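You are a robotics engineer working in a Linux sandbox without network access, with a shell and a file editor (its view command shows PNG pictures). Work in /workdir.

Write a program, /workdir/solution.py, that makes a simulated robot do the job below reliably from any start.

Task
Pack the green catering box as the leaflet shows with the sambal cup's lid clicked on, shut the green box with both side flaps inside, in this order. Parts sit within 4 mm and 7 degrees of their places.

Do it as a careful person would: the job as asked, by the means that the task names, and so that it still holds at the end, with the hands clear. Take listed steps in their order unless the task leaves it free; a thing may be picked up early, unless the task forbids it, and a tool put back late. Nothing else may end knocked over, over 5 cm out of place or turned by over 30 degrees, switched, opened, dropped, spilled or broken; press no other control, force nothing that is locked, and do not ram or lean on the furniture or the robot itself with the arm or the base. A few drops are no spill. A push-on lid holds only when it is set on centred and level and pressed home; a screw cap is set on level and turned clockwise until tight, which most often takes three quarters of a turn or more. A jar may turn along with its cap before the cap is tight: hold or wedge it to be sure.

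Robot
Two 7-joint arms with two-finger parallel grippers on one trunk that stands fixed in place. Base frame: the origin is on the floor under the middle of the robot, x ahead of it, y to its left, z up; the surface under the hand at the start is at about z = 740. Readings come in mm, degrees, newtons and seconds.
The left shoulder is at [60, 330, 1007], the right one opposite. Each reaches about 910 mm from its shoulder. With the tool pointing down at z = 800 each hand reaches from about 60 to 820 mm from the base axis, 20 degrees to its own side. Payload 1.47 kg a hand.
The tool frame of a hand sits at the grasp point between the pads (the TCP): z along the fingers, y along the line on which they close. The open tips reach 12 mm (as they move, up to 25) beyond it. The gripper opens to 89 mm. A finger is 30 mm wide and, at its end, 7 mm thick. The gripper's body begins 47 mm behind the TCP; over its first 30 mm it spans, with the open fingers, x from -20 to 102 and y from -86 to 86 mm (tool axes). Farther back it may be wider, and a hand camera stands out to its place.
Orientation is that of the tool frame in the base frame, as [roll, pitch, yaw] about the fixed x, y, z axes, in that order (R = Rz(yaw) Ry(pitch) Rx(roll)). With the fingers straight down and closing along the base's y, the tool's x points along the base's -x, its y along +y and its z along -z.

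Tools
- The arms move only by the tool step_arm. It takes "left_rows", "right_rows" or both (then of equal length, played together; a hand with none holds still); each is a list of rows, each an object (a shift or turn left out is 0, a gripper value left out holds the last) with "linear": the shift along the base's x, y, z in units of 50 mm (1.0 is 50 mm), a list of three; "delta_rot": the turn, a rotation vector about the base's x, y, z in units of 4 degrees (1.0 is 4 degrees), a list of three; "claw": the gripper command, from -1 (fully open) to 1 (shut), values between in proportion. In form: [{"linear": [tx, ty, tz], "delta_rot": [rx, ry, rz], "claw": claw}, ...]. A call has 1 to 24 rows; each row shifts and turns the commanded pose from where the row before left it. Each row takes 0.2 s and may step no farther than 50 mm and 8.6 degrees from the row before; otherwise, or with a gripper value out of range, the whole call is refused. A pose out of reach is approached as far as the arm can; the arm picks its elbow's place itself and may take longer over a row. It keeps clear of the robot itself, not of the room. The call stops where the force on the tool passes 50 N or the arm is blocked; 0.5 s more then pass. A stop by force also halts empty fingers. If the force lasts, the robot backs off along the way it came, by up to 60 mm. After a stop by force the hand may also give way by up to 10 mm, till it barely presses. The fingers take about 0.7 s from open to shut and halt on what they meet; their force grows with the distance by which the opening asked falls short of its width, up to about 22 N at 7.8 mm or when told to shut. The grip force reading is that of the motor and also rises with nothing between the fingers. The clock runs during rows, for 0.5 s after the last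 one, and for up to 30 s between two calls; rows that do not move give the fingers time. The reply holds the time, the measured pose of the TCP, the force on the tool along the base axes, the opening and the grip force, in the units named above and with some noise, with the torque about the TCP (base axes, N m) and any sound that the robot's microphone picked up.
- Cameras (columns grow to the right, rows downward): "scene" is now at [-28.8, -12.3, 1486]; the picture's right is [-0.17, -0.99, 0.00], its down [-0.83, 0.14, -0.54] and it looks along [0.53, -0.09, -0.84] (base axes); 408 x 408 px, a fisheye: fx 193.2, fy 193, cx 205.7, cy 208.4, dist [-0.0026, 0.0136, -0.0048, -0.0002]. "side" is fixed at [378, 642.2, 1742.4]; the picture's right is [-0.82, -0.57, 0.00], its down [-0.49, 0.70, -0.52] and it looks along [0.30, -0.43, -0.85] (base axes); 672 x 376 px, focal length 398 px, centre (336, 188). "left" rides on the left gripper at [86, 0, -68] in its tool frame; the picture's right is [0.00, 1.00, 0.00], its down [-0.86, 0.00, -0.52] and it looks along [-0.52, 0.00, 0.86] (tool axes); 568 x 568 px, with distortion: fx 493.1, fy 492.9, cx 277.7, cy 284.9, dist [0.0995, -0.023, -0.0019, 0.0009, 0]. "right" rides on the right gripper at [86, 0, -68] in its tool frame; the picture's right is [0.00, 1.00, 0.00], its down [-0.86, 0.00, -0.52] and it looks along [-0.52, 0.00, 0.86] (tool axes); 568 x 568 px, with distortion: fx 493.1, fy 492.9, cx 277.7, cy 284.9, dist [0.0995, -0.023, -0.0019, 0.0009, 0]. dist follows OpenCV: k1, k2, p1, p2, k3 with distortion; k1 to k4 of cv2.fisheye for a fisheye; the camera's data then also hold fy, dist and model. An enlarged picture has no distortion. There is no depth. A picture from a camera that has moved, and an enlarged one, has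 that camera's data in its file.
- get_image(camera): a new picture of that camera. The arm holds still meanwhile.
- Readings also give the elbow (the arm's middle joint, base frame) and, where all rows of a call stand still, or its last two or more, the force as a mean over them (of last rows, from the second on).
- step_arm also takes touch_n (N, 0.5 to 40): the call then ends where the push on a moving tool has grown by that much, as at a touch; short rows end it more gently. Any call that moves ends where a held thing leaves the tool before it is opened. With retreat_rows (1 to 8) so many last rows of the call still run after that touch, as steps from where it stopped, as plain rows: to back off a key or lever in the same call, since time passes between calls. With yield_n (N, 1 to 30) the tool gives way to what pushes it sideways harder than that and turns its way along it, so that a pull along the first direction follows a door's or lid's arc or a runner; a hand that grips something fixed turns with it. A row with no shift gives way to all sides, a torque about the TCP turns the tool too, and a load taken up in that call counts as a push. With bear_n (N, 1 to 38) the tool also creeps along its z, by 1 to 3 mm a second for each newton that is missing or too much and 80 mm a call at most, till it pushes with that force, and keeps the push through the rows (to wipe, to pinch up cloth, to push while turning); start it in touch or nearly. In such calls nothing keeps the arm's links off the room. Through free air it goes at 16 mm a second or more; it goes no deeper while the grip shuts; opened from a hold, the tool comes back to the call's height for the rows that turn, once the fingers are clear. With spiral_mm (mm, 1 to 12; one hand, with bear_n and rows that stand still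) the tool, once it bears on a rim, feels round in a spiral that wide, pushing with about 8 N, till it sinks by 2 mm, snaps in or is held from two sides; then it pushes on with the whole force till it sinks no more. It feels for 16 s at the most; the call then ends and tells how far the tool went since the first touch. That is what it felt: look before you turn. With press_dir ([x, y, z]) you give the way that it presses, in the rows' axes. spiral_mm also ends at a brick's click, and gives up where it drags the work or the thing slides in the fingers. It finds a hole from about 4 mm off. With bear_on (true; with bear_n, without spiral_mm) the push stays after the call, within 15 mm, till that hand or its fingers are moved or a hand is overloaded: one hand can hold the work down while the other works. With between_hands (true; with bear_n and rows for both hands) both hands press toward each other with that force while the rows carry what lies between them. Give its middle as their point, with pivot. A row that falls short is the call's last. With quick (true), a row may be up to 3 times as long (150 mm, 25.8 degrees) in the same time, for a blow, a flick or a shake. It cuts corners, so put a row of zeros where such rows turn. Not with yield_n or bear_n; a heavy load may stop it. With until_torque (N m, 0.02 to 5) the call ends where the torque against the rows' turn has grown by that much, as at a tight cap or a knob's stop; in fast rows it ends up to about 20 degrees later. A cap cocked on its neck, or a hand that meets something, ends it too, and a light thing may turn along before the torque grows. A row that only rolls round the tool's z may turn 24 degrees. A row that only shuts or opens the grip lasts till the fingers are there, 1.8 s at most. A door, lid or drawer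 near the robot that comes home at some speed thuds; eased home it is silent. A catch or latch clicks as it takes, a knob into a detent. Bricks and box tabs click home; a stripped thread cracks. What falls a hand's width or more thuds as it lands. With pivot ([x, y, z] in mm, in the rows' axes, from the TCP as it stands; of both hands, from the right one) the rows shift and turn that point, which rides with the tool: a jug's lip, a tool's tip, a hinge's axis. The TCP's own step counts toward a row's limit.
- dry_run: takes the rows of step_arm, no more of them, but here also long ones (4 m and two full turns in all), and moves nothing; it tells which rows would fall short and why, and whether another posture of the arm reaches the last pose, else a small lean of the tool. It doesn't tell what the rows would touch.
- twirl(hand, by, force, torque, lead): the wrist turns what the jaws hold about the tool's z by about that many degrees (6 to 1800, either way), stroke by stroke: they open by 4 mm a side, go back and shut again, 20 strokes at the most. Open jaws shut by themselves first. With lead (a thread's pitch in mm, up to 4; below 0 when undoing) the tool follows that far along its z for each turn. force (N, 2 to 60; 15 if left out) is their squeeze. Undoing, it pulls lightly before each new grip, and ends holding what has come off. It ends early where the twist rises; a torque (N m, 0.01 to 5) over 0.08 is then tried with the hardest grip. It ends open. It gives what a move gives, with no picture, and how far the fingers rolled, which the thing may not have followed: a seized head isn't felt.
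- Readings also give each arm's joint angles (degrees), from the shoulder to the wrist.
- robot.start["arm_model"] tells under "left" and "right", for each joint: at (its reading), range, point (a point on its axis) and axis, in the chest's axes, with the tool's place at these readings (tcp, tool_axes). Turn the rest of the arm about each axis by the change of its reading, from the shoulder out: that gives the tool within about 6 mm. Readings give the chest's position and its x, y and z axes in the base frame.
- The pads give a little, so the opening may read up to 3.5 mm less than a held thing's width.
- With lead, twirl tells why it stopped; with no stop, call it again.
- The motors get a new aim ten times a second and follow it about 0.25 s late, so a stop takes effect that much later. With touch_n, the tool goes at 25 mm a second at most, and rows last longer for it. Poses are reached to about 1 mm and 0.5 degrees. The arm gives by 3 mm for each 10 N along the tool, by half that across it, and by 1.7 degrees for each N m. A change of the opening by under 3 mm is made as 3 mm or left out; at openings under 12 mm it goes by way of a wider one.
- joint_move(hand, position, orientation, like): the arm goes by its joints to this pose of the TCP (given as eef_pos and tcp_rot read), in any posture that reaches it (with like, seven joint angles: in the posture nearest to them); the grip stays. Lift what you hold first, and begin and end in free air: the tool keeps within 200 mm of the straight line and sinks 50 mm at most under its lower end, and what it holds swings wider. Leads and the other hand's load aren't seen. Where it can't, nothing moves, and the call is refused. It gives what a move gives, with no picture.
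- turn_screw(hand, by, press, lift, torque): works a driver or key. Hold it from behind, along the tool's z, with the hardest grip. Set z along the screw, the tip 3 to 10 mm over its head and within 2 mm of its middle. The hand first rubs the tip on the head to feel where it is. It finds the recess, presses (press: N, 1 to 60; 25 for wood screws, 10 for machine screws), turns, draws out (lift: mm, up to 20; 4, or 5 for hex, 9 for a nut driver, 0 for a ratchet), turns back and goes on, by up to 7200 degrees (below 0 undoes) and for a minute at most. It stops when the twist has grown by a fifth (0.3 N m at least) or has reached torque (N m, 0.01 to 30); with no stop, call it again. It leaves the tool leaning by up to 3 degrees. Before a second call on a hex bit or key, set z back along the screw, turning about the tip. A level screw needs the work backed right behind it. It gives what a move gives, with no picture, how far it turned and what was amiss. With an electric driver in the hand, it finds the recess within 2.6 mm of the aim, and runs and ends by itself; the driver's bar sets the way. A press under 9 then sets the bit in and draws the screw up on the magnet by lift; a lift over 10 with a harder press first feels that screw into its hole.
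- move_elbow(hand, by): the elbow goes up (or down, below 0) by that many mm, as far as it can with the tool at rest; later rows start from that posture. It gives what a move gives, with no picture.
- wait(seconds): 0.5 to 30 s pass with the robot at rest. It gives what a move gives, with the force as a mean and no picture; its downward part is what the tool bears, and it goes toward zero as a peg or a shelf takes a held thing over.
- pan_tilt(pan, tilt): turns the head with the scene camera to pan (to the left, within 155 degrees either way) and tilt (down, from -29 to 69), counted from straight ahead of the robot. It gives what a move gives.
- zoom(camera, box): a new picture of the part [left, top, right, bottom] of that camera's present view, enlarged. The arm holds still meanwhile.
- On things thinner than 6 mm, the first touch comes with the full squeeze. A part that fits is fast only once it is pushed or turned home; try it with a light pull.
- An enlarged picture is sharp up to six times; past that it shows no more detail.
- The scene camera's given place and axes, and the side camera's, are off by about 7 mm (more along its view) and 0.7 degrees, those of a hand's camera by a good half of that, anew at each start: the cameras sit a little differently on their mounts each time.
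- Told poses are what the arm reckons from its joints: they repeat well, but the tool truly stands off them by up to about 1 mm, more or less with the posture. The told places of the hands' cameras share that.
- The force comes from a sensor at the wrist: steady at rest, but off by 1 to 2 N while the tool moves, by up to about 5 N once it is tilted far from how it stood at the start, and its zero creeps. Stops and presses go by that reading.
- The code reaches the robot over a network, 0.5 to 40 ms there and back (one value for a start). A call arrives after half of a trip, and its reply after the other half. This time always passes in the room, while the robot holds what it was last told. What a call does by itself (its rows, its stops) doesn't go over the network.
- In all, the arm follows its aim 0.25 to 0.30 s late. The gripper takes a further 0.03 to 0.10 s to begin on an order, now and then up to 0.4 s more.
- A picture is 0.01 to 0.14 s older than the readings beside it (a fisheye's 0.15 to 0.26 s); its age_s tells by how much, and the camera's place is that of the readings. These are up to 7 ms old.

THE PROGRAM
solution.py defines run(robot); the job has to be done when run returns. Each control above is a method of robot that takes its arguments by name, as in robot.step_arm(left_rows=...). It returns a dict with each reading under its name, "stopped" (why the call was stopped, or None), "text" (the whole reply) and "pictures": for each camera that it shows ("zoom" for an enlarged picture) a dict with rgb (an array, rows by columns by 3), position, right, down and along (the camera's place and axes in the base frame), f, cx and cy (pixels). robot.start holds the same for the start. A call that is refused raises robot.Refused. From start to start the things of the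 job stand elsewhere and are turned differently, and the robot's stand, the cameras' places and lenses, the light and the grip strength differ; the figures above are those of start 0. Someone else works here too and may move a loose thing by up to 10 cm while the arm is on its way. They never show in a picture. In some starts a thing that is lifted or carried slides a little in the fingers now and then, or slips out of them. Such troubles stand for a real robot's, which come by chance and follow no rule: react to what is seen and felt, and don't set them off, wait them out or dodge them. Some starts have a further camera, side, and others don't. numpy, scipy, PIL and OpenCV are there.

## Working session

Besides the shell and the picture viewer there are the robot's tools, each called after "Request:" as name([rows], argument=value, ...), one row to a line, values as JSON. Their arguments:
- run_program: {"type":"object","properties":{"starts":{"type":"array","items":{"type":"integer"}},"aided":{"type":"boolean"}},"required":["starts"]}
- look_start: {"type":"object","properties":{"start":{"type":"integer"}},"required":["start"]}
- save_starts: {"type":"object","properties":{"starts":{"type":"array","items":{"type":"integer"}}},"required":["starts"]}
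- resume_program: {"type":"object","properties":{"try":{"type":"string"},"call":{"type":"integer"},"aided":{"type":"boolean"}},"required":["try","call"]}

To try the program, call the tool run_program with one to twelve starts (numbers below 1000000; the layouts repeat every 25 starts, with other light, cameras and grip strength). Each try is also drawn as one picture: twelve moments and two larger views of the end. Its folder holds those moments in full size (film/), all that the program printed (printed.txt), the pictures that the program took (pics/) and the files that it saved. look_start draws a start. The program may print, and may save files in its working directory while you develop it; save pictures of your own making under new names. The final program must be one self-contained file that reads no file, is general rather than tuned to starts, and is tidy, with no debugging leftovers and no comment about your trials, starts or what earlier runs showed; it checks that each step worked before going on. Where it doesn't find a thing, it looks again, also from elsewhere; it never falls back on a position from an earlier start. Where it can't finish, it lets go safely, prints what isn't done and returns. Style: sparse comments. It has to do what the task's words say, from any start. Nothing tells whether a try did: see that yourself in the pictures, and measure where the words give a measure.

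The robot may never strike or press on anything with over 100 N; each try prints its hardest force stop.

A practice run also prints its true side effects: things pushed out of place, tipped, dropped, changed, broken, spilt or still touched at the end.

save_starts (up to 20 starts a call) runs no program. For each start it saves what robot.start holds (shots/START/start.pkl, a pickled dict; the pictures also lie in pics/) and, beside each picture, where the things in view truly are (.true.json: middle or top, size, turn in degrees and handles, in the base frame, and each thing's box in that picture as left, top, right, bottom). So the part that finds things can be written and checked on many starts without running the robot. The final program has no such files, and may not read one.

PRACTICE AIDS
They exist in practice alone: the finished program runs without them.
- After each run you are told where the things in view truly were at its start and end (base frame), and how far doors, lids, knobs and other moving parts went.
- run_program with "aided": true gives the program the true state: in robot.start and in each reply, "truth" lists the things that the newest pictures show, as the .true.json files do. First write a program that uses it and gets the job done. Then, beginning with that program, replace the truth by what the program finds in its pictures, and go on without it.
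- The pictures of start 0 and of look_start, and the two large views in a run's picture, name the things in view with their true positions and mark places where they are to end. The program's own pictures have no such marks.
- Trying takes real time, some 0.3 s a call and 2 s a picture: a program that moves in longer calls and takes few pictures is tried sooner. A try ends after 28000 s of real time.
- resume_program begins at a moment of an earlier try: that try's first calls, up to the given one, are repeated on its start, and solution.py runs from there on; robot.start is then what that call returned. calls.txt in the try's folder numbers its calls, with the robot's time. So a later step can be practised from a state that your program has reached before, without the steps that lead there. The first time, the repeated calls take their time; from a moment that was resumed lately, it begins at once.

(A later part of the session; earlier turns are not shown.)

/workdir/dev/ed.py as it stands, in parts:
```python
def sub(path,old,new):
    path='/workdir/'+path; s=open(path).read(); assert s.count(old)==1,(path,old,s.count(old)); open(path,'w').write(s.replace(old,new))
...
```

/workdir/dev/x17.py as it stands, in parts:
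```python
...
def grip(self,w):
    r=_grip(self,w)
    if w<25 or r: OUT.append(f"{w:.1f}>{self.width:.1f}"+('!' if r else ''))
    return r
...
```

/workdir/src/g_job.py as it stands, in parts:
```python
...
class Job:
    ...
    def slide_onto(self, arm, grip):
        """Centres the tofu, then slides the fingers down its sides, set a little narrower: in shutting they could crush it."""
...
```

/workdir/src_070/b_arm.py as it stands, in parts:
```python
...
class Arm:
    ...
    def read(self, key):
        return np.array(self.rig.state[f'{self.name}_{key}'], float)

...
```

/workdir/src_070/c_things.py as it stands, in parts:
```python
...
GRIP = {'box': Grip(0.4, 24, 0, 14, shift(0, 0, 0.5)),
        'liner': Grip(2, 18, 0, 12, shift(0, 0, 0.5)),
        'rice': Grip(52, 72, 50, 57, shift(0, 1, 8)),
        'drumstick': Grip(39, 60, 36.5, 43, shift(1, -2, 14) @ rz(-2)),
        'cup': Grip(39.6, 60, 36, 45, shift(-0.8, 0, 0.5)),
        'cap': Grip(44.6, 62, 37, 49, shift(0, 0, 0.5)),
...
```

```bash
cd /workdir; sed -n 225,400p src/g_job.py; grep -n "GRIP\b\|Grip(" src/*.py | head -50
```

```text
            view.tool = at['box'] @ inv(self.eyes.fit('box', [view], at['box'], NEARBY).pose) @ view.tool
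        contents = self.scene.contents()
        for name in contents:
            if name == 'liner' and len(contents) > 1:
                self.update(name, views, NEARBY, (8 if len(contents) == 2 else 5, 5, 3, 3), enough=0.3)
            elif not (name == 'cup' and self.scene.capped or self.update(name, views)):
                self.lost.append(name)

    def look_round_box(self):
        """Finds how the box stands and how far its lid and flaps are turned."""
        first = self.free_arm(self.middle('box'))
        views = [self.look(arm, self.middle('box'), 380, 0, turn) for arm in (first, first.other) for turn in (-70, 0, 70)]
        if not self.accept('box', self.eyes.fit_box(views, self.scene.at['box']), hinges=True):
            raise self.miss('box')
        return views

    # ------------------------------------------------------------ handling

    def check_load(self, arm, view=None):
        """Makes sure that what a hand should hold is still in it."""
        if not arm.load:
            return
        name, pose = arm.load.name, arm.pose @ arm.load.pose
        if name not in FOODS:
            held = arm.width > (arm.load.way.grip.width + 2 * arm.load.way.grip.squeeze) / 3
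        elif name == 'tofu' and arm.read('finger_force') < 0.8:
            held = self.eyes.fit(name, [view or self.eyes.snap(arm)], pose, BETWEEN_PADS, axes=arm.pose).agreement > 0.2
        else:
            held = arm.read('finger_force') >= 0.8
        if not held:
            arm.load = None
            self.scene.fallen.add(name)
            self.scene.move(name, raised(level(pose), TABLE - pose[2, 3]))
            if self.scene.inside(name) and apart(self.scene.at[name], self.scene.target(name)) < 35:
                self.scene.move(name, self.scene.target(name))
            raise self.miss(name, 'slipped out of the fingers')

    def firmness(self, arm):
        force = arm.read('finger_force')
        self.rig.call('wait', seconds=0.5)
        return (force + arm.read('finger_force')) / 2

    def slide_onto(self, arm, grip):
        """Centres the tofu, then slides the fingers down its sides, set a little narrower: in shutting they could crush it."""
        goal, width = arm.pose, grip.width - 0.2
        for _ in range(5):
            arm.grip(grip.squeeze)
            arm.grip(grip.release + 2)
            self.step(arm, raised(goal, 20))
            arm.grip(width)
            self.follow({arm: arm.path([arm.pose, goal], 4)[1:]}, touch_n=6)
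            stuck = apart(arm.pose, goal) > 4
            if not stuck and self.firmness(arm) > 0.8:
                return True
            width += 0.4 if stuck else -0.5
            arm.grip(grip.approach)
            self.step(arm, goal, step=10, touch_n=5)
        return False

    def close_on(self, arm, name, grip):
        """Shuts the fingers on a thing, on food no harder than it needs; False if it is not between them."""
        if grip is GRIP['tofu'] and self.slide_onto(arm, grip):
            return True
        first = asked = grip.squeeze
        arm.grip(first)
        if name not in FOODS:
            return (grip.width + 2 * grip.squeeze) / 3 < arm.width < grip.width + 3
        for _ in range(12):
            gentle = name == 'tofu' and arm.width < min(first - 1, 40)
            if self.firmness(arm) > (0.8 if gentle else 2):
                return abs(arm.width - grip.width) < 5
            if arm.width < grip.width - 3:
                break
            asked = min(arm.width - 2, asked - 0.7)
            if gentle or arm.grip(asked):  # loose tofu, or food that has shifted, is taken anew rather than squeezed harder
                first = asked = first - 0.8 * gentle
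                arm.grip(grip.approach)
                arm.grip(first)
        return False

    def take(self, name, way):
        """Grips a thing where it lies."""
        arm, hold, at = way.arm, way.turn @ way.grasp, self.scene.at
        inside, before = self.scene.inside(name), at[name]

        def see(views):
            if inside:
                self.register(views[0])
            if not self.update(name, views, enough=0.35 if name in self.scene.fallen else SEEN) or apart(before, at[name]) > 10:
                raise self.miss(name)

        def glance():
            fit = self.eyes.fit(name, [self.eyes.snap(arm)], at[name], NEARBY)
            if fit.shown > 0.15 and fit.agreement < 0.25:
                raise self.miss(name)

        views = []
        with contextlib.suppress(OutOfSight):
            if not inside:
                slant = 25 if tilt_of(at[name] @ hold) < 165 else 0
                views.append(self.look(arm, self.middle(name), 400 if name == 'box' else 300, slant, 0, self.scene.blocks(name)))
                see(views)
                if name in TOPS and name not in self.scene.fallen and self.eyes.patterns.get(name) is None:
                    self.eyes.patterns[name] = self.eyes.pattern(name, views[0], at[name])
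        arm.grip(way.grip.approach)
        self.scene.failed.append(at[name] @ hold)
        self.travel(arm, hover(at[name], hold, way.out))
        see([self.eyes.snap(arm)] + (views if name == 'box' or tilt_of(at[name] @ hold) < 140 else []))
        goal = at[name] @ hold
        self.step(arm, shift(*45 * way.out) @ goal)
        try:
            if name != 'box':
                glance()
            stopped = self.follow({arm: arm.path([arm.pose, goal], 10)[1:]}, touch_n=5)
            if apart(arm.pose, goal) > 7:
                raise Trouble(f'the fingers cannot get to the {name}')
            self.settle(arm, raised(goal, 2 if stopped else 0))
            if name not in ('box', 'liner'):
                glance()
            if not self.close_on(arm, name, way.grip):
                arm.grip(way.grip.approach)
                raise self.miss(name, 'is not between the fingers')
        except Trouble:
            self.lost.append(name)
            self.step(arm, hover(at[name], hold, way.out), step=20)
            raise
        self.scene.failed.pop()
        origin = at.pop(name) @ way.turn
        arm.load = Load(name, inv(arm.pose) @ origin, self.scene.shape(name), origin, way)

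    def box_stands(self, watcher):
        """Whether the resting hand sees the box where it is believed to be."""
        view = self.eyes.snap(watcher)
        fit = self.eyes.fit('box', [view], self.scene.at['box'])
        return fit.agreement > SEEN and apart(fit.pose, self.scene.at['box']) < 8

    def aim(self, arm, spot):
        """The tool's pose for letting go of the load: in its place, or else at a spot on the table."""
        name = arm.load.name
        return (self.scene.target(name) @ GRIP[name].drop if spot is None else raised(spot, 1)) @ inv(arm.load.pose)

    def sight(self, arm, spot, anew=True):
        """Looks at the load in the fingers, and past it at its place."""
        view, name, pose = self.eyes.snap(arm), arm.load.name, arm.load.pose
        self.check_load(arm, view)
        if name == 'cap' or name in FOODS:
            fit = self.eyes.fit(name, [view], view.tool @ pose, BETWEEN_PADS if name == 'cap' else ALONG_PADS, axes=view.tool)
            if fit.agreement > SEEN:
                arm.load = arm.load._replace(pose=inv(view.tool) @ fit.pose)
        if spot is None and anew and (name == 'liner' or not self.register(view)) and not self.box_stands(arm.other):
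            raise self.miss('box')
        return view

    def lift(self, arm):
        grasp = inv(arm.load.pose)
        if arm.pose[2, 3] < hover(arm.load.origin, grasp)[2, 3]:
            aside = way_out(self.scene, arm)
            if aside is not None:
                self.step(arm, raised(arm.pose, 5), aside @ raised(arm.pose, 5), step=10)
                arm.load = arm.load._replace(origin=aside @ arm.load.origin)
            self.step(arm, hover(arm.pose @ arm.load.pose, grasp, arm.load.way.out), step=20)
        self.check_load(arm)

    def bring(self, arm, spot):
        """Lifts the load and carries it to just above its goal."""
        self.lift(arm)
        name, above = arm.load.name, hover(self.aim(arm, spot) @ arm.load.pose, inv(arm.load.pose))
        capping = name == 'cap' and spot is None and not self.scene.clicked
        aside = [shift(*(-d * unit(above[:3, 0] * (1, 1, 0)))) @ above for d in (40, 25)]
        self.travel(arm, *(aside if capping and tilt_of(above) < 165 else []), above)
        view = self.sight(arm, spot)
        if capping and not self.update('cup', [view], NEARBY, enough=0.4):
            raise self.miss('cup')
        low = raised(self.aim(arm, spot), 20)
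        self.step(arm, hover(low @ arm.load.pose, inv(arm.load.pose)), low, step=20)
        if name != 'liner' and spot is None:
src/c_things.py:167:GRIP = {'box': Grip(0.4, 24, 0, 14, shift(0, 0, 0.5)),
src/c_things.py:168:        'liner': Grip(2, 18, 0, 12, shift(0, 0, 0.5)),
src/c_things.py:169:        'rice': Grip(52, 72, 50, 57, shift(0, 1, 8)),
src/c_things.py:170:        'drumstick': Grip(39, 60, 36.5, 43, shift(1, -2, 14) @ rz(-2)),
src/c_things.py:171:        'cup': Grip(39.6, 60, 36, 45, shift(-0.8, 0, 0.5)),
src/c_things.py:172:        'cap': Grip(44.6, 62, 37, 49, shift(0, 0, 0.5)),
src/c_things.py:173:        'tofu': Grip(23.5, 44, 25.8, 28, shift(0, 0, 10)),
src/c_things.py:174:        'tempeh': Grip(20, 40, 17.5, 23.5, shift(0, 0, 10)),
src/c_things.py:175:        'cucumber': Grip(24.8, 44, 22.5, 28, shift(0, 1.5, 14))}
src/c_things.py:195:    poses = [pinch(point, h, lean, GRIP[name].width, depth, roll) for point, h, depth, roll in ways for lean in LEANS]
src/f_plan.py:104:    grip, (poses, dislike) = GRIP[name], grasps(name)
src/f_plan.py:136:    opening = GRIP[name].release + 3 if scene.inside(name) else GRIP[name].approach
src/f_plan.py:189:        grip = Grip(*np.minimum(np.array(GRIP[name][:4]) + wider, OPEN), np.eye(4))
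src/f_plan.py:264:    obstacles, grip = scene.obstacles(name), GRIP[name]
src/f_plan.py:338:    box, grip, (poses, dislike) = scene.at['box'], GRIP['box']._replace(approach=14), grasps('box')
src/g_job.py:286:        if grip is GRIP['tofu'] and self.slide_onto(arm, grip):
src/g_job.py:364:        return (self.scene.target(name) @ GRIP[name].drop if spot is None else raised(spot, 1)) @ inv(arm.load.pose)
```

```bash
cd /workdir; cat src/b_arm.py; sed -n 1,110p src/f_plan.py
```

```text
# ---------------------------------------------------------------- the arms

Load = collections.namedtuple('Load', 'name pose shape origin way')


class Arm:
    def __init__(self, rig, name):
        self.rig, self.name = rig, name
        self.side = 1 if name == 'left' else -1
        model, chest = rig.state['arm_model'][name], np.array(rig.state['chest position'])
        self.zero, self.limits = np.array(model['at']), np.array(model['range'])
        self.pivots, self.axes = np.array(model['point']) + chest, unit(np.array(model['axis']))
        self.tool = shift(*(model['tcp'] + chest))
        self.tool[:3, :3] = np.array(model['tool_axes']).T
        self.mount = self.told_mount = inv(self.pose) @ camera_pose(rig.state['pictures'][name])
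        self.grey = np.full(3, 128, np.float32)
        self.rest = viewpoint([430, 0, 790], 590, 90 * self.side, -44)
        self.other = self.load = None

    def read(self, key):
        return np.array(self.rig.state[f'{self.name}_{key}'], float)

    @property
    def pose(self):
        pose = shift(*self.read('eef_pos'))
        pose[:3, :3] = Rotation.from_euler('xyz', self.read('tcp_rot'), degrees=True).as_matrix()
        return pose

    @property
    def width(self):
        return float(self.read('grip_width'))

    @property
    def force(self):
        return self.read('contact_force')

    @property
    def burden(self):
        return carried(self.load.pose, self.load.shape) if self.load else []

    def azimuth(self, point):
        return bearing(np.asarray(point)[..., :2] - self.pivots[0, :2])

    def twist(self, pose):
        """The camera's heading, counted from the way the arm points."""
        return wrap(bearing(pose[..., :3, 1]) + 90 - self.azimuth(pose[..., :3, 3]))

    def forward(self, joints):
        """The tool's poses, and a point on each joint's axis and its direction."""
        turn, offset = np.eye(3)[None], np.zeros((len(joints), 3))
        points, axes = [], []
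        for angle, pivot, axis in zip((joints - self.zero).T, self.pivots, self.axes):
            points.append(turn @ pivot + offset)
            axes.append(np.broadcast_to(turn @ axis, offset.shape))
            turn = turn @ Rotation.from_rotvec(np.outer(angle, axis), degrees=True).as_matrix()
            offset = points[-1] - turn @ pivot
        poses = np.tile(np.eye(4), (len(joints), 1, 1))
        poses[:, :3, :3], poses[:, :3, 3] = turn, offset
        return poses @ self.tool, np.stack(points, 1), np.stack(axes, 1)

    def leeway(self, poses, points, obstacles):
        """How far the arm stays from the wall on the right, from the other shoulder and from the tall things ahead."""
        hand = poses[:, 1] @ np.array([(111, 0, -80, 1), (0, 70, -60, 1), (0, -70, -60, 1)]).T - 10
        tall = [(middle, half) for middle, half in obstacles if middle[2, 3] > TABLE + 70 and middle[0, 3] > 200]
        gaps = [points[:, 2:, 1] - (90, 90, 75, 75, 60) - self.rig.wall, hand - self.rig.wall,
                norm(points[:, 4:] - self.other.pivots[0]) - 220]
        gaps += [distances(spots, tall) - 66 for spots in np.linspace(points[:, 4], points[:, 3], 6)[:3] if tall]
        return np.hstack(gaps).min(1)

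    def converge(self, joints, poses, rounds, swivel=False):
        """Moves joint angles by the least that reaches the poses; the third joint only if it may swivel."""
        for _ in range(rounds):
            reached, points, axes = self.forward(joints)
            error = np.hstack([(poses - reached)[:, :3, 3], 250 * np.radians(turn_between(reached, poses))])
            jac = np.concatenate([np.cross(axes, reached[:, None, :3, 3] - points), 250 * axes], -1)
            jac[:, 2] *= swivel
            step = np.linalg.solve(jac.transpose(0, 2, 1) @ jac + 100 * np.eye(6), error[..., None])
            step = np.degrees(jac @ step)[..., 0]
            joints = joints + step * np.minimum(1, 25 / (np.abs(step).max(1, keepdims=True) + 1e-9))
            joints[:, 3] = np.maximum(joints[:, 3], 30)
        return joints, points, norm(error)

    def solve(self, poses, spare=0.0, obstacles=()):
        """Joint angles with the elbow up, and whether each pose is within easy reach."""
        poses = np.asarray(poses).reshape(-1, 4, 4)
        joints = np.tile([0.0, 10, 0, 100, 0, 70, 0], (len(poses), 1))
        joints[:, 0], joints[:, 6] = -self.side * self.azimuth(poses[:, :3, 3]), self.side * self.twist(poses)
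        joints, points, error = self.converge(joints, poses, 18)
        room = np.c_[joints - self.limits[:, 0] - 6, self.limits[:, 1] - joints - 6, 159 - joints[:, 3],
                     joints[:, 3] - 32, joints[:, 5] - 9, self.leeway(poses, points, obstacles) / 2 + 2]
        return joints, (error < 1) & (room.min(1) > spare)

    def steady_rows(self, poses):
        """How many of the poses the arm can follow before its elbow has drifted aside."""
        joints = self.read('joint angles')[None]
        for row, pose in enumerate(poses):
            joints = self.converge(joints, pose[None], 3, swivel=True)[0]
            if abs(joints[0, 2]) > 22:
                return max(row, 1)
        return len(poses)

    def glide(self, a, b, share):
        """Poses between a and b that keep the wrist off its stop."""
        heading = [self.twist(p) + self.azimuth(p[:3, 3]) for p in (a, b)]
        first = rz(-heading[0]) @ a
        tilt = turn_between(first, rz(-heading[1]) @ b)
        poses = np.array([rz(heading[0] + s * (heading[1] - heading[0])) @ spin(s * tilt) @ first for s in share])
        poses[:, :3, 3] = a[:3, 3] + np.outer(share, b[:3, 3] - a[:3, 3])
        return poses

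    def path(self, stops, step=40.0, turn=8.0):
        """One pose a row, from the first stop through the others, resting for a row at each corner."""
        poses = [stops[0]]
        for a, b in zip(stops, stops[1:]):
            probe = self.glide(a, b, np.linspace(0, 1, 5))
            angle = norm(turn_between(probe[:-1], probe[1:])).max() * 4
            rows = max(1, int(np.ceil(max(norm(b[:3, 3] - a[:3, 3]) / step, angle / turn))))
            poses += [*self.glide(a, b, np.arange(1, rows + 1) / rows), b]
        return np.array(poses[:-1])

    def grip(self, width):
        return self.rig.call('step_arm', **{f'{self.name}_rows': [{'claw': float(np.clip(1 - 2 * width / OPEN, -1, 1))}]})['stopped']

    def swing(self, pose, joints):
        """Goes to a pose in free air by the joints."""
        angles = Rotation.from_matrix(pose[:3, :3]).as_euler('xyz', degrees=True)
        return self.rig.call('joint_move', hand=self.name, position=pose[:3, 3].tolist(), orientation=angles.tolist(),
                             like=joints.tolist())['stopped']


class Rig:
    def __init__(self, robot):
        self.robot, self.state, self.heard, self.wall = robot, dict(robot.start), '', NEAREST_WALL
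        self.arms = self.left, self.right = Arm(self, 'left'), Arm(self, 'right')
        self.left.other, self.right.other = self.right, self.left

    def call(self, tool, **arguments):
        try:
            reply = getattr(self.robot, tool)(**arguments)
        except self.robot.Refused as refusal:
            raise Trouble(f'{tool} was refused: {refusal}')
        self.state.update(reply)
        self.heard += str(reply.get('heard', ''))
        return reply

    def play(self, paths, **options):
        """Runs the arms' paths together and lets them come to rest; returns why they stopped early, if they did."""
        steps = np.array([np.r_[np.c_[np.diff(poses[:, :3, 3], axis=0) / 50, turn_between(poses[:-1], poses[1:]) / 4], np.zeros((2, 6))]
                          for poses in paths.values()])
        parts = (np.maximum(norm(steps[..., :3]), norm(steps[..., 3:]) / 2.1).max(0) + 1).astype(int)
        steps = np.repeat(steps / parts[:, None], parts, 1)
        for first in range(0, parts.sum(), 24):
            rows = {f'{arm.name}_rows': [{'linear': row[:3].tolist(), 'delta_rot': row[3:].tolist()} for row in some]
                    for arm, some in zip(paths, steps[:, first:first + 24])}
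            stopped = self.call('step_arm', **rows, **options)['stopped']
            if stopped:
                return stopped
        return None


def viewpoint(target, distance, heading, slant=0.0):
    """The tool pose whose camera faces target: from straight above, or slanted toward heading."""
    return shift(*target) @ rz(heading) @ ry(-slant) @ rz(-90) @ rx(180) @ shift(z=-distance) @ inv(MOUNT)


# ---------------------------------------------------------------- planning

SPARE = 4.0
UP = np.array([0, 0, 1.0])
ODD_STANCES = [(lean, 0) for lean in (-38, -30, -20, 0, 20, 32, 44, 53, 62)] + [(0, -7), (0, 7)]


def raised(pose, height):
    return shift(z=height) @ pose


def hover(pose, grasp, out=UP):
    """Where the tool carries a thing just before setting it down at pose."""
    return shift(*out * max(TABLE + HOVER - pose[2, 3], 25) / out[2]) @ pose @ grasp


def route(arm, start, goal, body, obstacles, box=None, margin=10.0, spare=0.0):
    """Stops on a low, free way for the blocks that ride on the tool: straight, or round an end of the box."""
    def gap(pose):
        return clearance(carried(pose, body), obstacles, margin)

    def free(pose):
        return gap(pose) >= min(margin, first + 0.1 * apart(pose, start), last + 0.1 * apart(pose, goal))

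    def passable(a, b):
        poses = arm.path([a, b], 20, 8)[:0:-1]
        return (all(free(poses[k]) for k in np.argsort(np.arange(len(poses)) % 5, kind='stable'))
                and arm.solve(poses, spare, obstacles)[1].all())

    first, last, detours, known = gap(start) - 2, max(gap(goal), 0) - 2, [], {}
    if box is not None:
        sideways = [*apply(inv(box), [start[:3, 3], goal[:3, 3]])[:, 1], -30, 190]
        detours = [apply(box, [(x, y, 0) for y in ys])[:, :2] for x in (-320, -250, -190, 190, 250, 320)
                   for count in (1, 2) for ys in itertools.permutations(sideways, count)]
    ways = [(0, None, np.zeros((0, 2)), ())]
    low, high = sorted((start[2, 3], goal[2, 3]))
    for height in {high, *(TABLE + h for h in (135, 180, 240, 300) if TABLE + h > low)}:
        climb = 8 * (high - low + abs(height - high))
        ways.append((climb + apart(start, goal), height, np.zeros((0, 2)), ()))
        for points, shares in itertools.product(detours, ((0.4, 0.8), (0, 1), (0, 0), (1, 1))):
            length = norm(np.diff([start[:2, 3], *points, goal[:2, 3]], axis=0)).sum()
            ways.append((climb + length + 40 * len(points), height, points, shares[:len(points)]))
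    for _, height, points, shares in sorted(ways, key=lambda way: way[0]):
        stops = [goal]
        if height:
            up, over = (raised(pose, height - pose[2, 3]) for pose in (start, goal))
            between = arm.glide(up, over, (0, *shares, 1))
            between[1:-1, :2, 3] = points
            stops = [q for p, q in zip([start, *between], [*between, goal]) if np.abs(p - q).max() > 0.01] or stops
        legs = {np.round(leg, 2).tobytes(): leg for leg in zip([start] + stops, stops)}
        for key in reversed(legs) if all(known.get(key, True) for key in legs) else ():
            known[key] = known.get(key) or passable(*legs[key])
            if not known[key]:
                break
        if all(map(known.get, legs)):
            return stops
    return None


def can_swing(arm, goal, obstacles, margin=25.0):
    """Whether the empty hand stays in free air if the joints turn straight to their angles at goal."""
    poses, points, _ = arm.forward(np.linspace(arm.read('joint angles'), arm.solve(goal)[0][0], 25))
    room, way = arm.leeway(poses, points, obstacles), poses[:, :3, 3]
    direct = norm(way - np.linspace(way[0], way[-1], len(way))).max() < 170 and way[:, 2].min() > way[[0, -1], 2].min() - 35
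    return direct and room.min() >= min(room[0], 0) - 1 and all(
        clearance(carried(pose, hand_blocks(arm.width)), obstacles, margin) >= margin for pose in poses[::-1])


def room_for_hand(pose, width, obstacles, out=UP):
    """The least gap that the hand leaves on its way down to pose."""
    return clearance(carried(pose, hand_blocks(width)), obstacles, 10, out * HOVER / out[2])


def straddles(scene, pose, width):
    """Whether a wall of the box would come between the fingers."""
    between = block((-15, 15), (-width / 2, width / 2), (tip(width) - 40, tip(width)), pose)
    return clearance([between], scene.blocks(*ORDER), 1) < 0


def shunned(scene, poses):
    """A cost for the tool's poses that have been tried in vain."""
    return sum(40 * ((norm((poses - pose)[..., :3, 3]) < 12) & (norm((poses - pose)[..., :3, 1:3]).sum(-1) < 0.3))
               for pose in scene.failed)


def strain(arm, poses, obstacles):
    """How awkward it is for an arm to come down to each pose; infinite where it cannot."""
    flat = poses.reshape(-1, 4, 4)
    joints, free = arm.solve(np.vstack([flat, raised(flat, HOVER)]), SPARE, obstacles)
    cost = np.maximum(np.abs(joints[:, 6]) - 60, 0) / 6 + np.maximum(55 - joints[:, 3], 0)
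    cost += np.maximum(30 - joints[:, 5], 0) + np.maximum(-arm.side * np.tile(flat[:, 1, 3], 2), 0) / 10
    return np.where(free, cost, np.inf).reshape(2, *poses.shape[:-2]).max(0)


Transfer = collections.namedtuple('Transfer', 'cost arm turn grasp grip out')


def transfers(arms, scene, name, goal, leeway=0.0, enough=4):
    """Ways to take a thing to goal in one go, the best first.

    The tool takes it at scene.at[name] @ turn @ grasp and leaves it at goal @ drop @ grasp."""
    grip, (poses, dislike) = GRIP[name], grasps(name)
    picks, places = scene.at[name] @ alike(name)[:, None] @ poses, goal @ grip.drop @ poses
    here = there = scene.obstacles(name)
    opening = grip.release + 3 if scene.inside(name) else grip.approach
    if name == 'box':
        here, there = here + carried(scene.at[name], lid_blocks(scene)), there + carried(goal, lid_blocks(scene))
    if name not in FOODS:
```

```bash
cd /workdir; python3 - <<'E'
exec(open('dev/ed.py').read())
sub('src/g_job.py',"if grip is GRIP['tofu'] and self.slide_onto(arm, grip):","if grip.drop is GRIP['tofu'].drop and self.slide_onto(arm, grip):")
E
./dev.sh dev/x17.py; sed -n 110,200p src/f_plan.py
```

```text
    if name not in FOODS:
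        here = here + scene.dishes
    options = []
    for arm in arms:
        other = carried(arm.other.rest, hand_blocks(OPEN))
        cost = dislike + strain(arm, places, there)
        for k in np.nonzero(np.isfinite(cost))[0]:
            gap = room_for_hand(places[k], grip.release, there + other)
            cost[k] += np.inf if gap < -2 - leeway else 5 * max(3 - gap, 0)
        useful = np.nonzero(np.isfinite(cost))[0]
        if len(useful):
            total = cost[useful] + strain(arm, picks[:, useful], here) + shunned(scene, picks[:, useful])
            options += [(total[t, k], arm, t, useful[k], other) for t, k in zip(*np.nonzero(np.isfinite(total)))]
    found = []
    for cost, arm, t, k, other in sorted(options, key=lambda option: option[0]):
        if sum(way.cost <= cost for way in found) >= enough:
            break
        gap = room_for_hand(picks[t, k], opening, here + other)
        if gap > -leeway and (name == 'box' or not straddles(scene, picks[t, k], opening)):
            found.append(Transfer(cost + 4 * max(8 - gap, 0), arm, alike(name)[t], poses[k], grip._replace(approach=opening), UP))
    return sorted(found, key=lambda way: way.cost)


def can_pick(arms, scene, name):
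    """Whether a thing can be gripped in one of the usual ways."""
    picks, obstacles = (scene.at[name] @ alike(name)[:, None] @ grasps(name)[0]).reshape(-1, 4, 4), scene.obstacles(name)
    opening = GRIP[name].release + 3 if scene.inside(name) else GRIP[name].approach
    reached = np.isfinite([strain(arm, picks, obstacles) for arm in arms]).any(0)
    return any(room_for_hand(pick, opening, obstacles + scene.dishes * (name not in FOODS)) > 0 and not straddles(scene, pick, opening)
               for pick in picks[reached])


def carrying_route(scene, name, way, goal):
    body = hand_blocks(way.grip.width) + carried(inv(way.grasp), scene.shape(name))
    obstacles = scene.obstacles(name) + carried(way.arm.other.rest, hand_blocks(OPEN))
    start = hover(scene.at[name], way.turn @ way.grasp, way.out)
    return route(way.arm, start, hover(goal, way.grasp), body, obstacles, scene.at['box'], spare=SPARE / 2)


def best_transfer(arms, scene, name, goal, leeway=0.0):
    """The best transfer for which there is a free way, if any; one that keeps low is preferred."""
    found = []
    for way in transfers(arms, scene, name, goal, leeway)[:6]:
        if found and way.cost > min(found)[0]:
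            break
        stops = carrying_route(scene, name, way, goal)
        if stops:
            found.append((way.cost + max(stop[2, 3] for stop in stops) - hover(goal, way.grasp)[2, 3], len(found), way))
    return min(found)[2] if found else None


def way_out(scene, arm):
    """The shift over the table that a load needs before it can rise past the box's lid, if it needs one."""
    name, out = arm.load.name, arm.load.way.out
    if name == 'box' or scene.after(name, arm.load.origin).inside(name):
        return None
    box, others = carried(scene.at['box'], scene.shape('box')), scene.blocks()
    load, body = (carried(raised(arm.pose, 5), blocks) for blocks in (arm.burden, arm.burden + hand_blocks(arm.width)))
    if clearance(load, box, 10, out * HOVER / out[2]) > 3:
        return None
    for reach, heading in itertools.product(range(15, 121, 15), range(0, 360, 30)):
        aside = shift(*reach * rz(heading)[:3, 0])
        if (clearance(carried(aside, body), box, 10, out * HOVER / out[2]) > 6
                and clearance(body, others, 10, aside[:3, 3]) >= min(clearance(body, others, 10), 3) - 1
                and np.isfinite(strain(arm, aside @ arm.pose, others))):
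            return aside
    return None


def odd_grasps(name, pose):
    """Ways to grip a thing across any of its sides, however it lies: (dislike, the tool's pose, grip)."""
    points, usual = np.vstack(FORMS[name]), grasps(name)[0][0, :3, 1]
    centre = apply(pose, (-20, 0, 14.3)) if name == 'drumstick' else middle(name, pose)
    height = centre[2] - apply(pose, points)[:, 2].min()
    sides = [(rz if name in ROUND else rx)(angle)[:3, 1] for angle in range(0, 180, 15)]
    if name not in (*ROUND, 'drumstick'):
        sides = np.eye(3)
    for side, sign in itertools.product(sides, (1, -1)):
        across, wider = sign * pose[:3, :3] @ side, np.ptp(points @ side) - np.ptp(points @ usual)
        grip = Grip(*np.minimum(np.array(GRIP[name][:4]) + wider, OPEN), np.eye(4))
        roll = np.degrees(np.arcsin(np.clip(across[2], -1, 1)))
        if grip.width < 78 and abs(roll) < 40:
            for (lean, aside), depth in itertools.product(ODD_STANCES, {min(height - 2, d) for d in (2, 4, 7, 14)}):
                tool = pinch(centre, bearing(across) - 90, lean, grip.width, depth, roll) @ shift(aside)
                yield abs(lean) / 3 + abs(aside) / 2 + abs(roll) + 2 * (min(height - 2, 10) - min(depth, 10)), tool, grip


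@functools.cache
def attitudes():
    ways = np.array(list(itertools.product(range(-58, 65, 2), range(-35, 36, 5))))
    return np.array([rx(roll) @ downward(0, lean) for lean, roll in ways]), np.abs(ways) @ (0.3, 1)
```

Request:
run_program(starts=[122,131,114,140,163], aided=true)

```text
start 122: the program ran to its end; ended at 326 s after 279 calls; force stops 0; side effects: none; picture: runs/077_start122/film.png
truly, at the start (base frame, mm): green catering box middle [551.0, -87.0, 769.0], turned 23.0 degrees; divided liner middle [512.0, 119.0, 753.0], turned -20.0 degrees; paper rice parcel middle [722.0, 272.0, 764.0], turned -85.0 degrees; baby cucumber middle [742.0, -296.0, 756.0], turned 14.0 degrees; fried drumstick middle [732.0, 163.0, 760.0], turned -77.0 degrees; sambal cup middle [434.0, -311.0, 755.0], turned -46.0 degrees; fried tofu middle [769.0, -355.0, 758.0], turned -71.0 degrees; fried tempeh middle [795.0, -412.0, 760.0], turned -62.0 degrees; sambal cup lid middle [599.0, -251.0, 745.0], turned -68.0 degrees; box lid middle [518.0, -7.0, 865.0], turned to -8.1 degrees (shut 97.0, open 0.0); lid side flap middle [405.0, -57.0, 856.0], turned to -0.0 degrees (shut 101.0, open 0.0); lid side flap middle [632.0, 38.0, 856.0], turned to -0.0 degrees (shut 101.0, open 0.0); shallow steel dish middle [728.0, 207.0, 746.0], turned -85.0 degrees
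truly, at the end (base frame, mm): green catering box middle [551.0, -87.0, 769.0], turned 23.0 degrees; divided liner middle [512.0, 119.0, 753.0], turned -20.0 degrees; paper rice parcel middle [722.0, 272.0, 764.0], turned -85.0 degrees; baby cucumber middle [742.0, -296.0, 756.0], turned 14.0 degrees; fried drumstick middle [732.0, 163.0, 760.0], turned -77.0 degrees; sambal cup middle [434.0, -311.0, 755.0], turned -46.0 degrees; fried tofu middle [767.0, -363.0, 758.0], turned -69.0 degrees; fried tempeh middle [795.0, -412.0, 760.0], turned -62.0 degrees; sambal cup lid middle [599.0, -251.0, 745.0], turned -68.0 degrees; shallow steel dish middle [769.0, -355.0, 746.0], turned -66.0 degrees; sweet soy bottle middle [921.0, -500.0, 829.0], turned -90.0 degrees; lid side flap middle [632.0, 38.0, 856.0], turned to -0.0 degrees (shut 101.0, open 0.0); box lid middle [518.0, -7.0, 865.0], turned to -8.1 degrees (shut 97.0, open 0.0)
truly, parts that move: box lid turns from 97 (shut) to 0 (open) degrees: -8.1 at the start, -8.1 to -8.1 on the way, -8.1 at the end; lid side flap turns from 101 (shut) to 0 (open) degrees: -0 at the start, -0 to -0 on the way, -0 at the end; lid side flap turns from 101 (shut) to 0 (open) degrees: -0 at the start, -0 to -0 on the way, -0 at the end; lid side flap turns from 101 (shut) to 0 (open) degrees: -0 at the start, -0 to -0 on the way, -0 at the end
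t=326 cpu=17

start 131: the program ran to its end; ended at 437 s after 388 calls; force stops 0; side effects: none; picture: runs/077_start131/film.png
truly, at the start (base frame, mm): green catering box middle [519.0, -57.0, 769.0], turned 148.0 degrees; divided liner middle [445.0, 223.0, 753.0], turned 88.0 degrees; paper rice parcel middle [723.0, 285.0, 764.0], turned -113.0 degrees; baby cucumber middle [673.0, -334.0, 756.0], turned -16.0 degrees; fried drumstick middle [681.0, 184.0, 760.0], turned -105.0 degrees; sambal cup middle [523.0, -250.0, 755.0], turned -126.0 degrees; fried tofu middle [666.0, -398.0, 758.0], turned -101.0 degrees; fried tempeh middle [660.0, -461.0, 760.0], turned -92.0 degrees; sambal cup lid middle [710.0, -141.0, 745.0], turned 2.0 degrees; lid side flap middle [578.0, -194.0, 856.0], turned to -0.0 degrees (shut 101.0, open 0.0); box lid middle [473.0, -130.0, 865.0], turned to -8.1 degrees (shut 97.0, open 0.0); lid side flap middle [370.0, -63.0, 856.0], turned to -0.0 degrees (shut 101.0, open 0.0); shallow steel dish middle [666.0, -398.0, 746.0], turned -96.0 degrees; shallow steel dish middle [698.0, 225.0, 746.0], turned -113.0 degrees
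truly, at the end (base frame, mm): green catering box middle [519.0, -57.0, 769.0], turned 148.0 degrees; divided liner middle [445.0, 223.0, 753.0], turned 88.0 degrees; paper rice parcel middle [723.0, 285.0, 764.0], turned -113.0 degrees; baby cucumber middle [673.0, -334.0, 756.0], turned -16.0 degrees; fried drumstick middle [681.0, 184.0, 760.0], turned -105.0 degrees; sambal cup middle [523.0, -250.0, 755.0], turned -126.0 degrees; fried tofu middle [667.0, -397.0, 758.0], turned -99.0 degrees; fried tempeh middle [660.0, -461.0, 760.0], turned -92.0 degrees; sambal cup lid middle [710.0, -141.0, 745.0], turned 2.0 degrees; shallow steel dish middle [666.0, -398.0, 746.0], turned -96.0 degrees; lid side flap middle [578.0, -194.0, 856.0], turned to -0.0 degrees (shut 101.0, open 0.0); sweet soy bottle middle [921.0, -500.0, 829.0], turned -90.0 degrees; box lid middle [473.0, -130.0, 865.0], turned to -8.1 degrees (shut 97.0, open 0.0); lid side flap middle [370.0, -63.0, 856.0], turned to -0.0 degrees (shut 101.0, open 0.0)
truly, parts that move: lid side flap turns from 101 (shut) to 0 (open) degrees: -0 at the start, -0 to -0 on the way, -0 at the end; box lid turns from 97 (shut) to 0 (open) degrees: -8.1 at the start, -8.1 to -8.1 on the way, -8.1 at the end; lid side flap turns from 101 (shut) to 0 (open) degrees: -0 at the start, -0 to -0 on the way, -0 at the end; lid side flap turns from 101 (shut) to 0 (open) degrees: -0 at the start, -0 to -0 on the way, -0 at the end
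t=437 cpu=17

start 114: the program ran to its end; ended at 296 s after 252 calls; force stops 0; side effects: none; picture: runs/077_start114/film.png
truly, at the start (base frame, mm): green catering box middle [585.0, -90.0, 769.0], turned 122.0 degrees; divided liner middle [439.0, 261.0, 753.0], turned -87.0 degrees; paper rice parcel middle [707.0, 258.0, 764.0], turned -92.0 degrees; baby cucumber middle [870.0, -221.0, 756.0], turned -42.0 degrees; fried drumstick middle [703.0, 148.0, 760.0], turned -84.0 degrees; sambal cup middle [606.0, -360.0, 755.0], turned 69.0 degrees; fried tofu middle [835.0, -276.0, 758.0], turned -127.0 degrees; fried tempeh middle [802.0, -330.0, 760.0], turned -118.0 degrees; sambal cup lid middle [431.0, -312.0, 745.0], turned 150.0 degrees; lid side flap middle [449.0, -30.0, 856.0], turned to -0.0 degrees (shut 101.0, open 0.0); box lid middle [512.0, -136.0, 865.0], turned to -8.1 degrees (shut 97.0, open 0.0); lid side flap middle [578.0, -239.0, 856.0], turned to -0.0 degrees (shut 101.0, open 0.0); shallow steel dish middle [705.0, 193.0, 746.0], turned -92.0 degrees
truly, at the end (base frame, mm): green catering box middle [585.0, -90.0, 769.0], turned 122.0 degrees; divided liner middle [439.0, 261.0, 753.0], turned -87.0 degrees; paper rice parcel middle [707.0, 258.0, 764.0], turned -92.0 degrees; baby cucumber middle [870.0, -221.0, 756.0], turned -42.0 degrees; fried drumstick middle [703.0, 148.0, 760.0], turned -84.0 degrees; sambal cup middle [606.0, -360.0, 755.0], turned 69.0 degrees; fried tofu middle [849.0, -270.0, 758.0], turned -125.0 degrees; fried tempeh middle [802.0, -330.0, 760.0], turned -118.0 degrees; sambal cup lid middle [431.0, -312.0, 745.0], turned 150.0 degrees; shallow steel dish middle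 [836.0, -276.0, 746.0], turned -122.0 degrees; lid side flap middle [578.0, -239.0, 856.0], turned to -0.0 degrees (shut 101.0, open 0.0); box lid middle [512.0, -136.0, 865.0], turned to -8.1 degrees (shut 97.0, open 0.0)
truly, parts that move: lid side flap turns from 101 (shut) to 0 (open) degrees: -0 at the start, -0 to -0 on the way, -0 at the end; box lid turns from 97 (shut) to 0 (open) degrees: -8.1 at the start, -8.1 to -8.1 on the way, -8.1 at the end; lid side flap turns from 101 (shut) to 0 (open) degrees: -0 at the start, -0 to -0 on the way, -0 at the end; lid side flap turns from 101 (shut) to 0 (open) degrees: -0 at the start, -0 to -0 on the way, -0 at the end
t=296 cpu=18

start 140: the program ran to its end; ended at 273 s after 226 calls; force stops 0; side effects: none; picture: runs/077_start140/film.png
truly, at the start (base frame, mm): green catering box middle [494.0, -37.0, 769.0], turned -119.0 degrees; divided liner middle [518.0, 256.0, 753.0], turned 32.0 degrees; paper rice parcel middle [730.0, 399.0, 764.0], turned -87.0 degrees; baby cucumber middle [820.0, -64.0, 756.0], turned 10.0 degrees; fried drumstick middle [736.0, 289.0, 760.0], turned -79.0 degrees; sambal cup middle [368.0, -259.0, 755.0], turned 60.0 degrees; fried tofu middle [843.0, -125.0, 758.0], turned -75.0 degrees; fried tempeh middle [865.0, -184.0, 760.0], turned -66.0 degrees; sambal cup lid middle [503.0, -385.0, 745.0], turned 175.0 degrees; lid side flap middle [509.0, -186.0, 856.0], turned to -0.0 degrees (shut 101.0, open 0.0); box lid middle [570.0, -79.0, 865.0], turned to -8.1 degrees (shut 97.0, open 0.0); lid side flap middle [627.0, 29.0, 856.0], turned to -0.0 degrees (shut 101.0, open 0.0)
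truly, at the end (base frame, mm): green catering box middle [494.0, -37.0, 769.0], turned -119.0 degrees; divided liner middle [518.0, 256.0, 753.0], turned 32.0 degrees; paper rice parcel middle [730.0, 399.0, 764.0], turned -87.0 degrees; baby cucumber middle [820.0, -64.0, 756.0], turned 10.0 degrees; fried drumstick middle [736.0, 289.0, 760.0], turned -79.0 degrees; sambal cup middle [368.0, -259.0, 755.0], turned 60.0 degrees; fried tofu middle [845.0, -137.0, 756.0], turned 53.0 degrees; fried tempeh middle [865.0, -184.0, 760.0], turned -66.0 degrees; sambal cup lid middle [503.0, -385.0, 745.0], turned 175.0 degrees; shallow steel dish middle [843.0, -125.0, 746.0], turned -70.0 degrees; lid side flap middle [627.0, 29.0, 856.0], turned to -0.0 degrees (shut 101.0, open 0.0); box lid middle [570.0, -79.0, 865.0], turned to -8.1 degrees (shut 97.0, open 0.0); sweet soy bottle middle [921.0, -400.0, 829.0], turned -90.0 degrees; lid side flap middle [509.0, -186.0, 856.0], turned to -0.0 degrees (shut 101.0, open 0.0)
truly, parts that move: lid side flap turns from 101 (shut) to 0 (open) degrees: -0 at the start, -0 to -0 on the way, -0 at the end; box lid turns from 97 (shut) to 0 (open) degrees: -8.1 at the start, -8.1 to -8.1 on the way, -8.1 at the end; lid side flap turns from 101 (shut) to 0 (open) degrees: -0 at the start, -0 to -0 on the way, -0 at the end; lid side flap turns from 101 (shut) to 0 (open) degrees: -0 at the start, -0 to -0 on the way, -0 at the end
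t=273 cpu=17

start 163: the program ran to its end; ended at 326 s after 287 calls; force stops 0; side effects: none; picture: runs/077_start163/film.png
truly, at the start (base frame, mm): green catering box middle [449.0, 11.0, 769.0], turned -10.0 degrees; divided liner middle [460.0, 241.0, 753.0], turned -102.0 degrees; paper rice parcel middle [690.0, 282.0, 764.0], turned -103.0 degrees; baby cucumber middle [608.0, -199.0, 756.0], turned 18.0 degrees; fried drumstick middle [666.0, 175.0, 760.0], turned -95.0 degrees; sambal cup middle [463.0, -155.0, 755.0], turned -16.0 degrees; fried tofu middle [638.0, -257.0, 758.0], turned -67.0 degrees; fried tempeh middle [667.0, -313.0, 760.0], turned -58.0 degrees; sambal cup lid middle [833.0, -93.0, 745.0], turned 7.0 degrees; box lid middle [463.0, 96.0, 865.0], turned to -8.1 degrees (shut 97.0, open 0.0); lid side flap middle [342.0, 115.0, 856.0], turned to -0.0 degrees (shut 101.0, open 0.0); lid side flap middle [584.0, 74.0, 856.0], turned to -0.0 degrees (shut 101.0, open 0.0); shallow steel dish middle [676.0, 219.0, 746.0], turned -103.0 degrees; shallow steel dish middle [638.0, -257.0, 746.0], turned -62.0 degrees
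truly, at the end (base frame, mm): green catering box middle [449.0, 11.0, 769.0], turned -10.0 degrees; divided liner middle [460.0, 241.0, 753.0], turned -102.0 degrees; paper rice parcel middle [690.0, 282.0, 764.0], turned -103.0 degrees; baby cucumber middle [608.0, -199.0, 756.0], turned 18.0 degrees; fried drumstick middle [666.0, 175.0, 760.0], turned -95.0 degrees; sambal cup middle [463.0, -155.0, 755.0], turned -16.0 degrees; fried tofu middle [635.0, -259.0, 758.0], turned -66.0 degrees; fried tempeh middle [667.0, -313.0, 760.0], turned -58.0 degrees; sambal cup lid middle [833.0, -93.0, 745.0], turned 7.0 degrees; shallow steel dish middle [638.0, -257.0, 746.0], turned -62.0 degrees; sweet soy bottle middle [921.0, -400.0, 829.0], turned -90.0 degrees; lid side flap middle [584.0, 74.0, 856.0], turned to -0.0 degrees (shut 101.0, open 0.0); box lid middle [463.0, 96.0, 865.0], turned to -8.1 degrees (shut 97.0, open 0.0); lid side flap middle [342.0, 115.0, 856.0], turned to -0.0 degrees (shut 101.0, open 0.0)
truly, parts that move: box lid turns from 97 (shut) to 0 (open) degrees: -8.1 at the start, -8.1 to -8.1 on the way, -8.1 at the end; lid side flap turns from 101 (shut) to 0 (open) degrees: -0 at the start, -0 to -0 on the way, -0 at the end; lid side flap turns from 101 (shut) to 0 (open) degrees: -0 at the start, -0 to -0 on the way, -0 at the end
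t=326 cpu=18
```

```bash
cd /workdir; grep "CYC\|Error\|END" runs/077_*/log.txt | cut -d' ' -f4-
```

```text
lean 26.60017426652547
23.3>23.6 z8!,-0.9N,24.0/0.8 23.7>24.0 z4!,-0.9N,24.0/1.5  rose 0 0
23.3>22.8 z9!,-1.1N,23.2/1.5 23.7>23.6 z8!,-0.9N,23.6/1.0 24.1>23.6 z1,1.5N,24.4/1.5  rose 20 4
23.3>23.2 z9!,-0.6N,23.6/1.0 23.7>23.6 z5!,-0.7N,24.0/0.6 24.1>24.0 z2!,0.1N,24.4/1.0  rose 0 0
23.3>22.8 z10!,-0.4N,23.6/1.3 23.7>23.6 z3!,-0.2N,24.0/0.8 23.2>22.8 z10!,-1.4N,23.2/1.2 23.6>23.2 z10!,-0.7N,23.2/0.5 24.0>24.4 z-1,-0.4N,24.0/1.5  rose 15 40
23.3>23.2 z8!,-0.8N,23.6/1.1 23.7>23.6 z0,1.7N,24.0/1.6  rose 21 0
23.3>22.8 z7!,0.0N,23.6/1.8 23.7>23.6 z4!,-0.3N,24.0/1.3  rose 22 2
23.3>22.8 z7!,-0.7N,23.6/1.4 23.7>23.6 z10!,-0.6N,24.0/0.4 24.1>24.0 z3!,-0.4N,24.4/0.8 23.6>23.2 z10!,-0.1N,23.6/1.4 24.0>23.6 z1,1.9N,24.0/0.9  rose 0 0
23.3>23.6 z7!,-0.3N,24.0/0.8 23.7>24.0 z3!,-0.4N,24.4/0.7  rose 22 0
KeyError()
lean 0.0
23.3>22.8 z11!,0.1N,23.7/1.2 23.7>23.7 z10!,-0.2N,23.7/0.2 24.1>23.7 z9!,-0.3N,23.9/0.7 24.5>23.9 z6!,-0.4N,24.4/1.0 24.9>24.4 z0,1.3N,24.8/1.1  rose 20 2
23.3>22.8 z11!,-0.3N,23.2/1.0 23.7>23.7 z7!,-0.4N,23.9/0.8 24.1>23.9 z8!,-0.4N,24.4/1.3 24.5>24.4 z-0,1.3N,24.8/0.7  rose 20 0
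23.3>22.8 z11!,0.2N,23.2/1.0 23.7>23.7 z12!,-0.1N,23.7/0.2 24.1>23.7 z5!,-0.3N,23.9/1.1 24.5>24.8 z0,1.2N,25.2/0.4 24.0>23.7 z10!,-0.2N,23.9/0.4 24.0>23.7  rose 17 4
23.3>23.7 z6!,0.3N,20.4/0.1 23.7>23.7 z4!,-0.4N,23.9/0.8 24.1>23.9 z8!,-0.4N,24.4/1.0 24.5>23.9 z3!,-0.5N,24.4/0.6 24.0>23.7 z5!,-0.3N,23.9/1.4 24.0>34.0! 24.0>24.4! 24.5>26.5 23.8>23.7  rose 0 0
23.3>23.2 z0,1.0N,23.7/1.4  rose 20 0
23.3>23.7 z-0,0.9N,23.9/0.0 22.8>22.8 z0,0.9N,23.2/0.8  rose 20 0
23.3>23.2 z0,0.8N,23.7/0.9 22.8>22.4 z0,2.1N,23.2/1.0  rose 20 0
23.3>22.8 z0,1.0N,23.2/0.7  rose 20 0
KeyError()
lean 0.10000000000383125
23.3>22.7 z10!,0.4N,23.0/0.5 23.7>24.1 z4!,0.5N,22.3/5.4 24.1>23.8 z0,2.2N,24.5/1.4  rose 20 0
23.3>23.0 z10!,0.7N,23.8/0.9 23.7>23.8 z8!,0.2N,24.1/0.6 24.1>24.1 z3!,0.4N,24.5/0.4 23.6>23.0 z8!,0.3N,23.8/1.3 24.0>23.8 z6!,0.2N,24.1/0.8 23.9>24.5! 23.2>22.7 22.8>24.8! 22.8>22.0  rose 20 0
23.3>23.0 z-0,1.1N,23.0/0.1 22.8>23.0 z0,0.6N,23.0/0.1 22.3>22.3 z0,1.4N,22.3/0.8 21.8>21.6 z7!,-0.5N,22.0/1.0 22.2>22.0 z7!,0.1N,22.3/0.6 23.9>23.0 23.2>22.7  rose 20 0
23.3>23.8 z0,0.6N,23.8/0.0 22.8>22.3 z0,1.6N,22.7/1.4  rose 19 0
23.3>22.7 z0,1.1N,23.0/0.5 22.8>23.0 z0,0.7N,23.0/0.1 22.3>22.0 z4!,-0.2N,22.7/0.9 22.7>22.3 z0,0.9N,22.7/1.1  rose 21 0
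23.3>22.7 z-0,1.7N,23.0/0.7 22.8>23.0 z0,0.6N,23.0/0.0 22.3>22.0 z4!,0.2N,22.7/0.4 22.7>22.3 z-0,2.1N,22.7/0.9  rose 21 0
23.3>22.7 z1,0.8N,23.0/0.8 22.8>23.0 z-0,0.6N,23.0/0.3 22.3>22.3 z-0,1.9N,22.3/0.2 21.8>21.6 z8!,0.6N,22.0/0.7 22.2>21.6 z6!,0.2N,22.3/1.3 23.9>23.0 23.2>22.7 24.2>24.5 22.5>22.0 23.4>23.0 21.0>20.9  rose 20 0
23.3>22.7 z1,1.0N,23.0/0.7 22.8>23.0 z-0,1.4N,23.0/0.2 22.3>22.3 z3!,-0.3N,22.7/0.7 21.8>21.6 z9!,0.6N,21.6/0.1 22.2>21.6 z4!,0.4N,22.0/0.7 23.9>23.0 23.2>22.3 24.2>24.5 22.5>22.0  rose 20 0
KeyError()
lean 26.000178922145295
23.3>23.1 z6!,0.2N,23.6/1.3 23.7>23.6 z6!,-0.1N,24.0/1.3 24.1>24.0 z5!,-0.4N,24.0/0.7 24.5>24.0 z0,1.4N,24.5/1.7  rose 0 0
23.3>23.1 z9!,-0.3N,23.6/0.7 23.7>23.6 z3!,-0.2N,24.0/0.3 23.2>22.8 z3!,0.5N,23.1/1.6  rose 21 0
23.3>23.6 z5!,0.2N,28.1/0.1 23.7>23.1 z3!,0.4N,23.6/1.1  rose 0 0
23.3>23.1 z10!,0.2N,24.0/0.5 23.7>23.6 z1,3.0N,24.5/1.9  rose 21 0
23.3>23.1 z2,2.1N,23.6/1.3  rose 20 0
23.3>23.6 z1!,0.1N,24.0/1.4  rose 22 0
23.3>23.6 z-2,0.1N,23.6/0.1 22.8>22.8 z-0,2.1N,23.1/1.5  rose 0 0
23.3>23.1 z8!,1.5N,23.1/0.0 23.7>24.0 z8!,1.5N,24.0/0.7 24.1>24.5 z8!,1.1N,24.5/0.0 24.5>24.8 z8!,1.3N,24.8/0.0 24.9>25.2 z9!,0.6N,25.2/0.1 24.0>24.5  rose 18 91
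KeyError()
lean 0.10000000000019327
23.3>23.2 z5!,-0.1N,23.6/1.0 23.7>23.6 z5!,0.1N,23.9/1.5 24.1>23.9 z-0,1.4N,24.5/1.4  rose 21 0
23.3>23.6 z8!,-0.1N,23.9/0.5 23.7>23.9 z11!,0.1N,23.9/0.1 24.1>23.9 z0,1.3N,23.9/1.0  rose 21 0
23.3>23.2 z9!,0.1N,23.6/0.6 23.7>23.6 z7!,-0.3N,23.9/0.9 24.1>23.9 z6!,-0.3N,24.5/1.1 24.5>24.5 z2!,0.3N,24.8/1.2  rose 20 0
23.3>23.6 z9!,-0.1N,22.3/5.9 23.7>23.6 z10!,0.0N,23.9/0.5 24.1>23.9 z3!,-0.2N,24.5/0.7 23.6>23.2 z10!,-0.3N,23.6/1.0 24.0>23.6 z12!,0.2N,23.6/0.0 23.6>23.6  rose 21 0
23.3>23.6 z8!,0.1N,22.9/7.5 23.7>23.6 z0,0.8N,23.9/1.0  rose 0 0
23.3>23.6 z0,0.6N,23.9/1.3  rose 0 0
23.3>23.6 z0,0.8N,23.9/0.5 22.8>22.9 z0,0.2N,23.2/0.0 22.3>22.0 z2!,-0.4N,22.3/0.5  rose 20 1
23.3>23.6 z0,0.2N,23.6/0.1 22.8>22.3 z0,0.7N,22.9/0.9 22.3>22.0 z3!,-0.2N,22.3/0.7 21.8>22.0 z0,0.8N,22.3/0.6 21.3>21.6 z6!,-0.2N,22.0/0.3 23.9>22.9 22.8>22.3 24.2>24.5 22.5>21.6  rose 20 0
KeyError()
```

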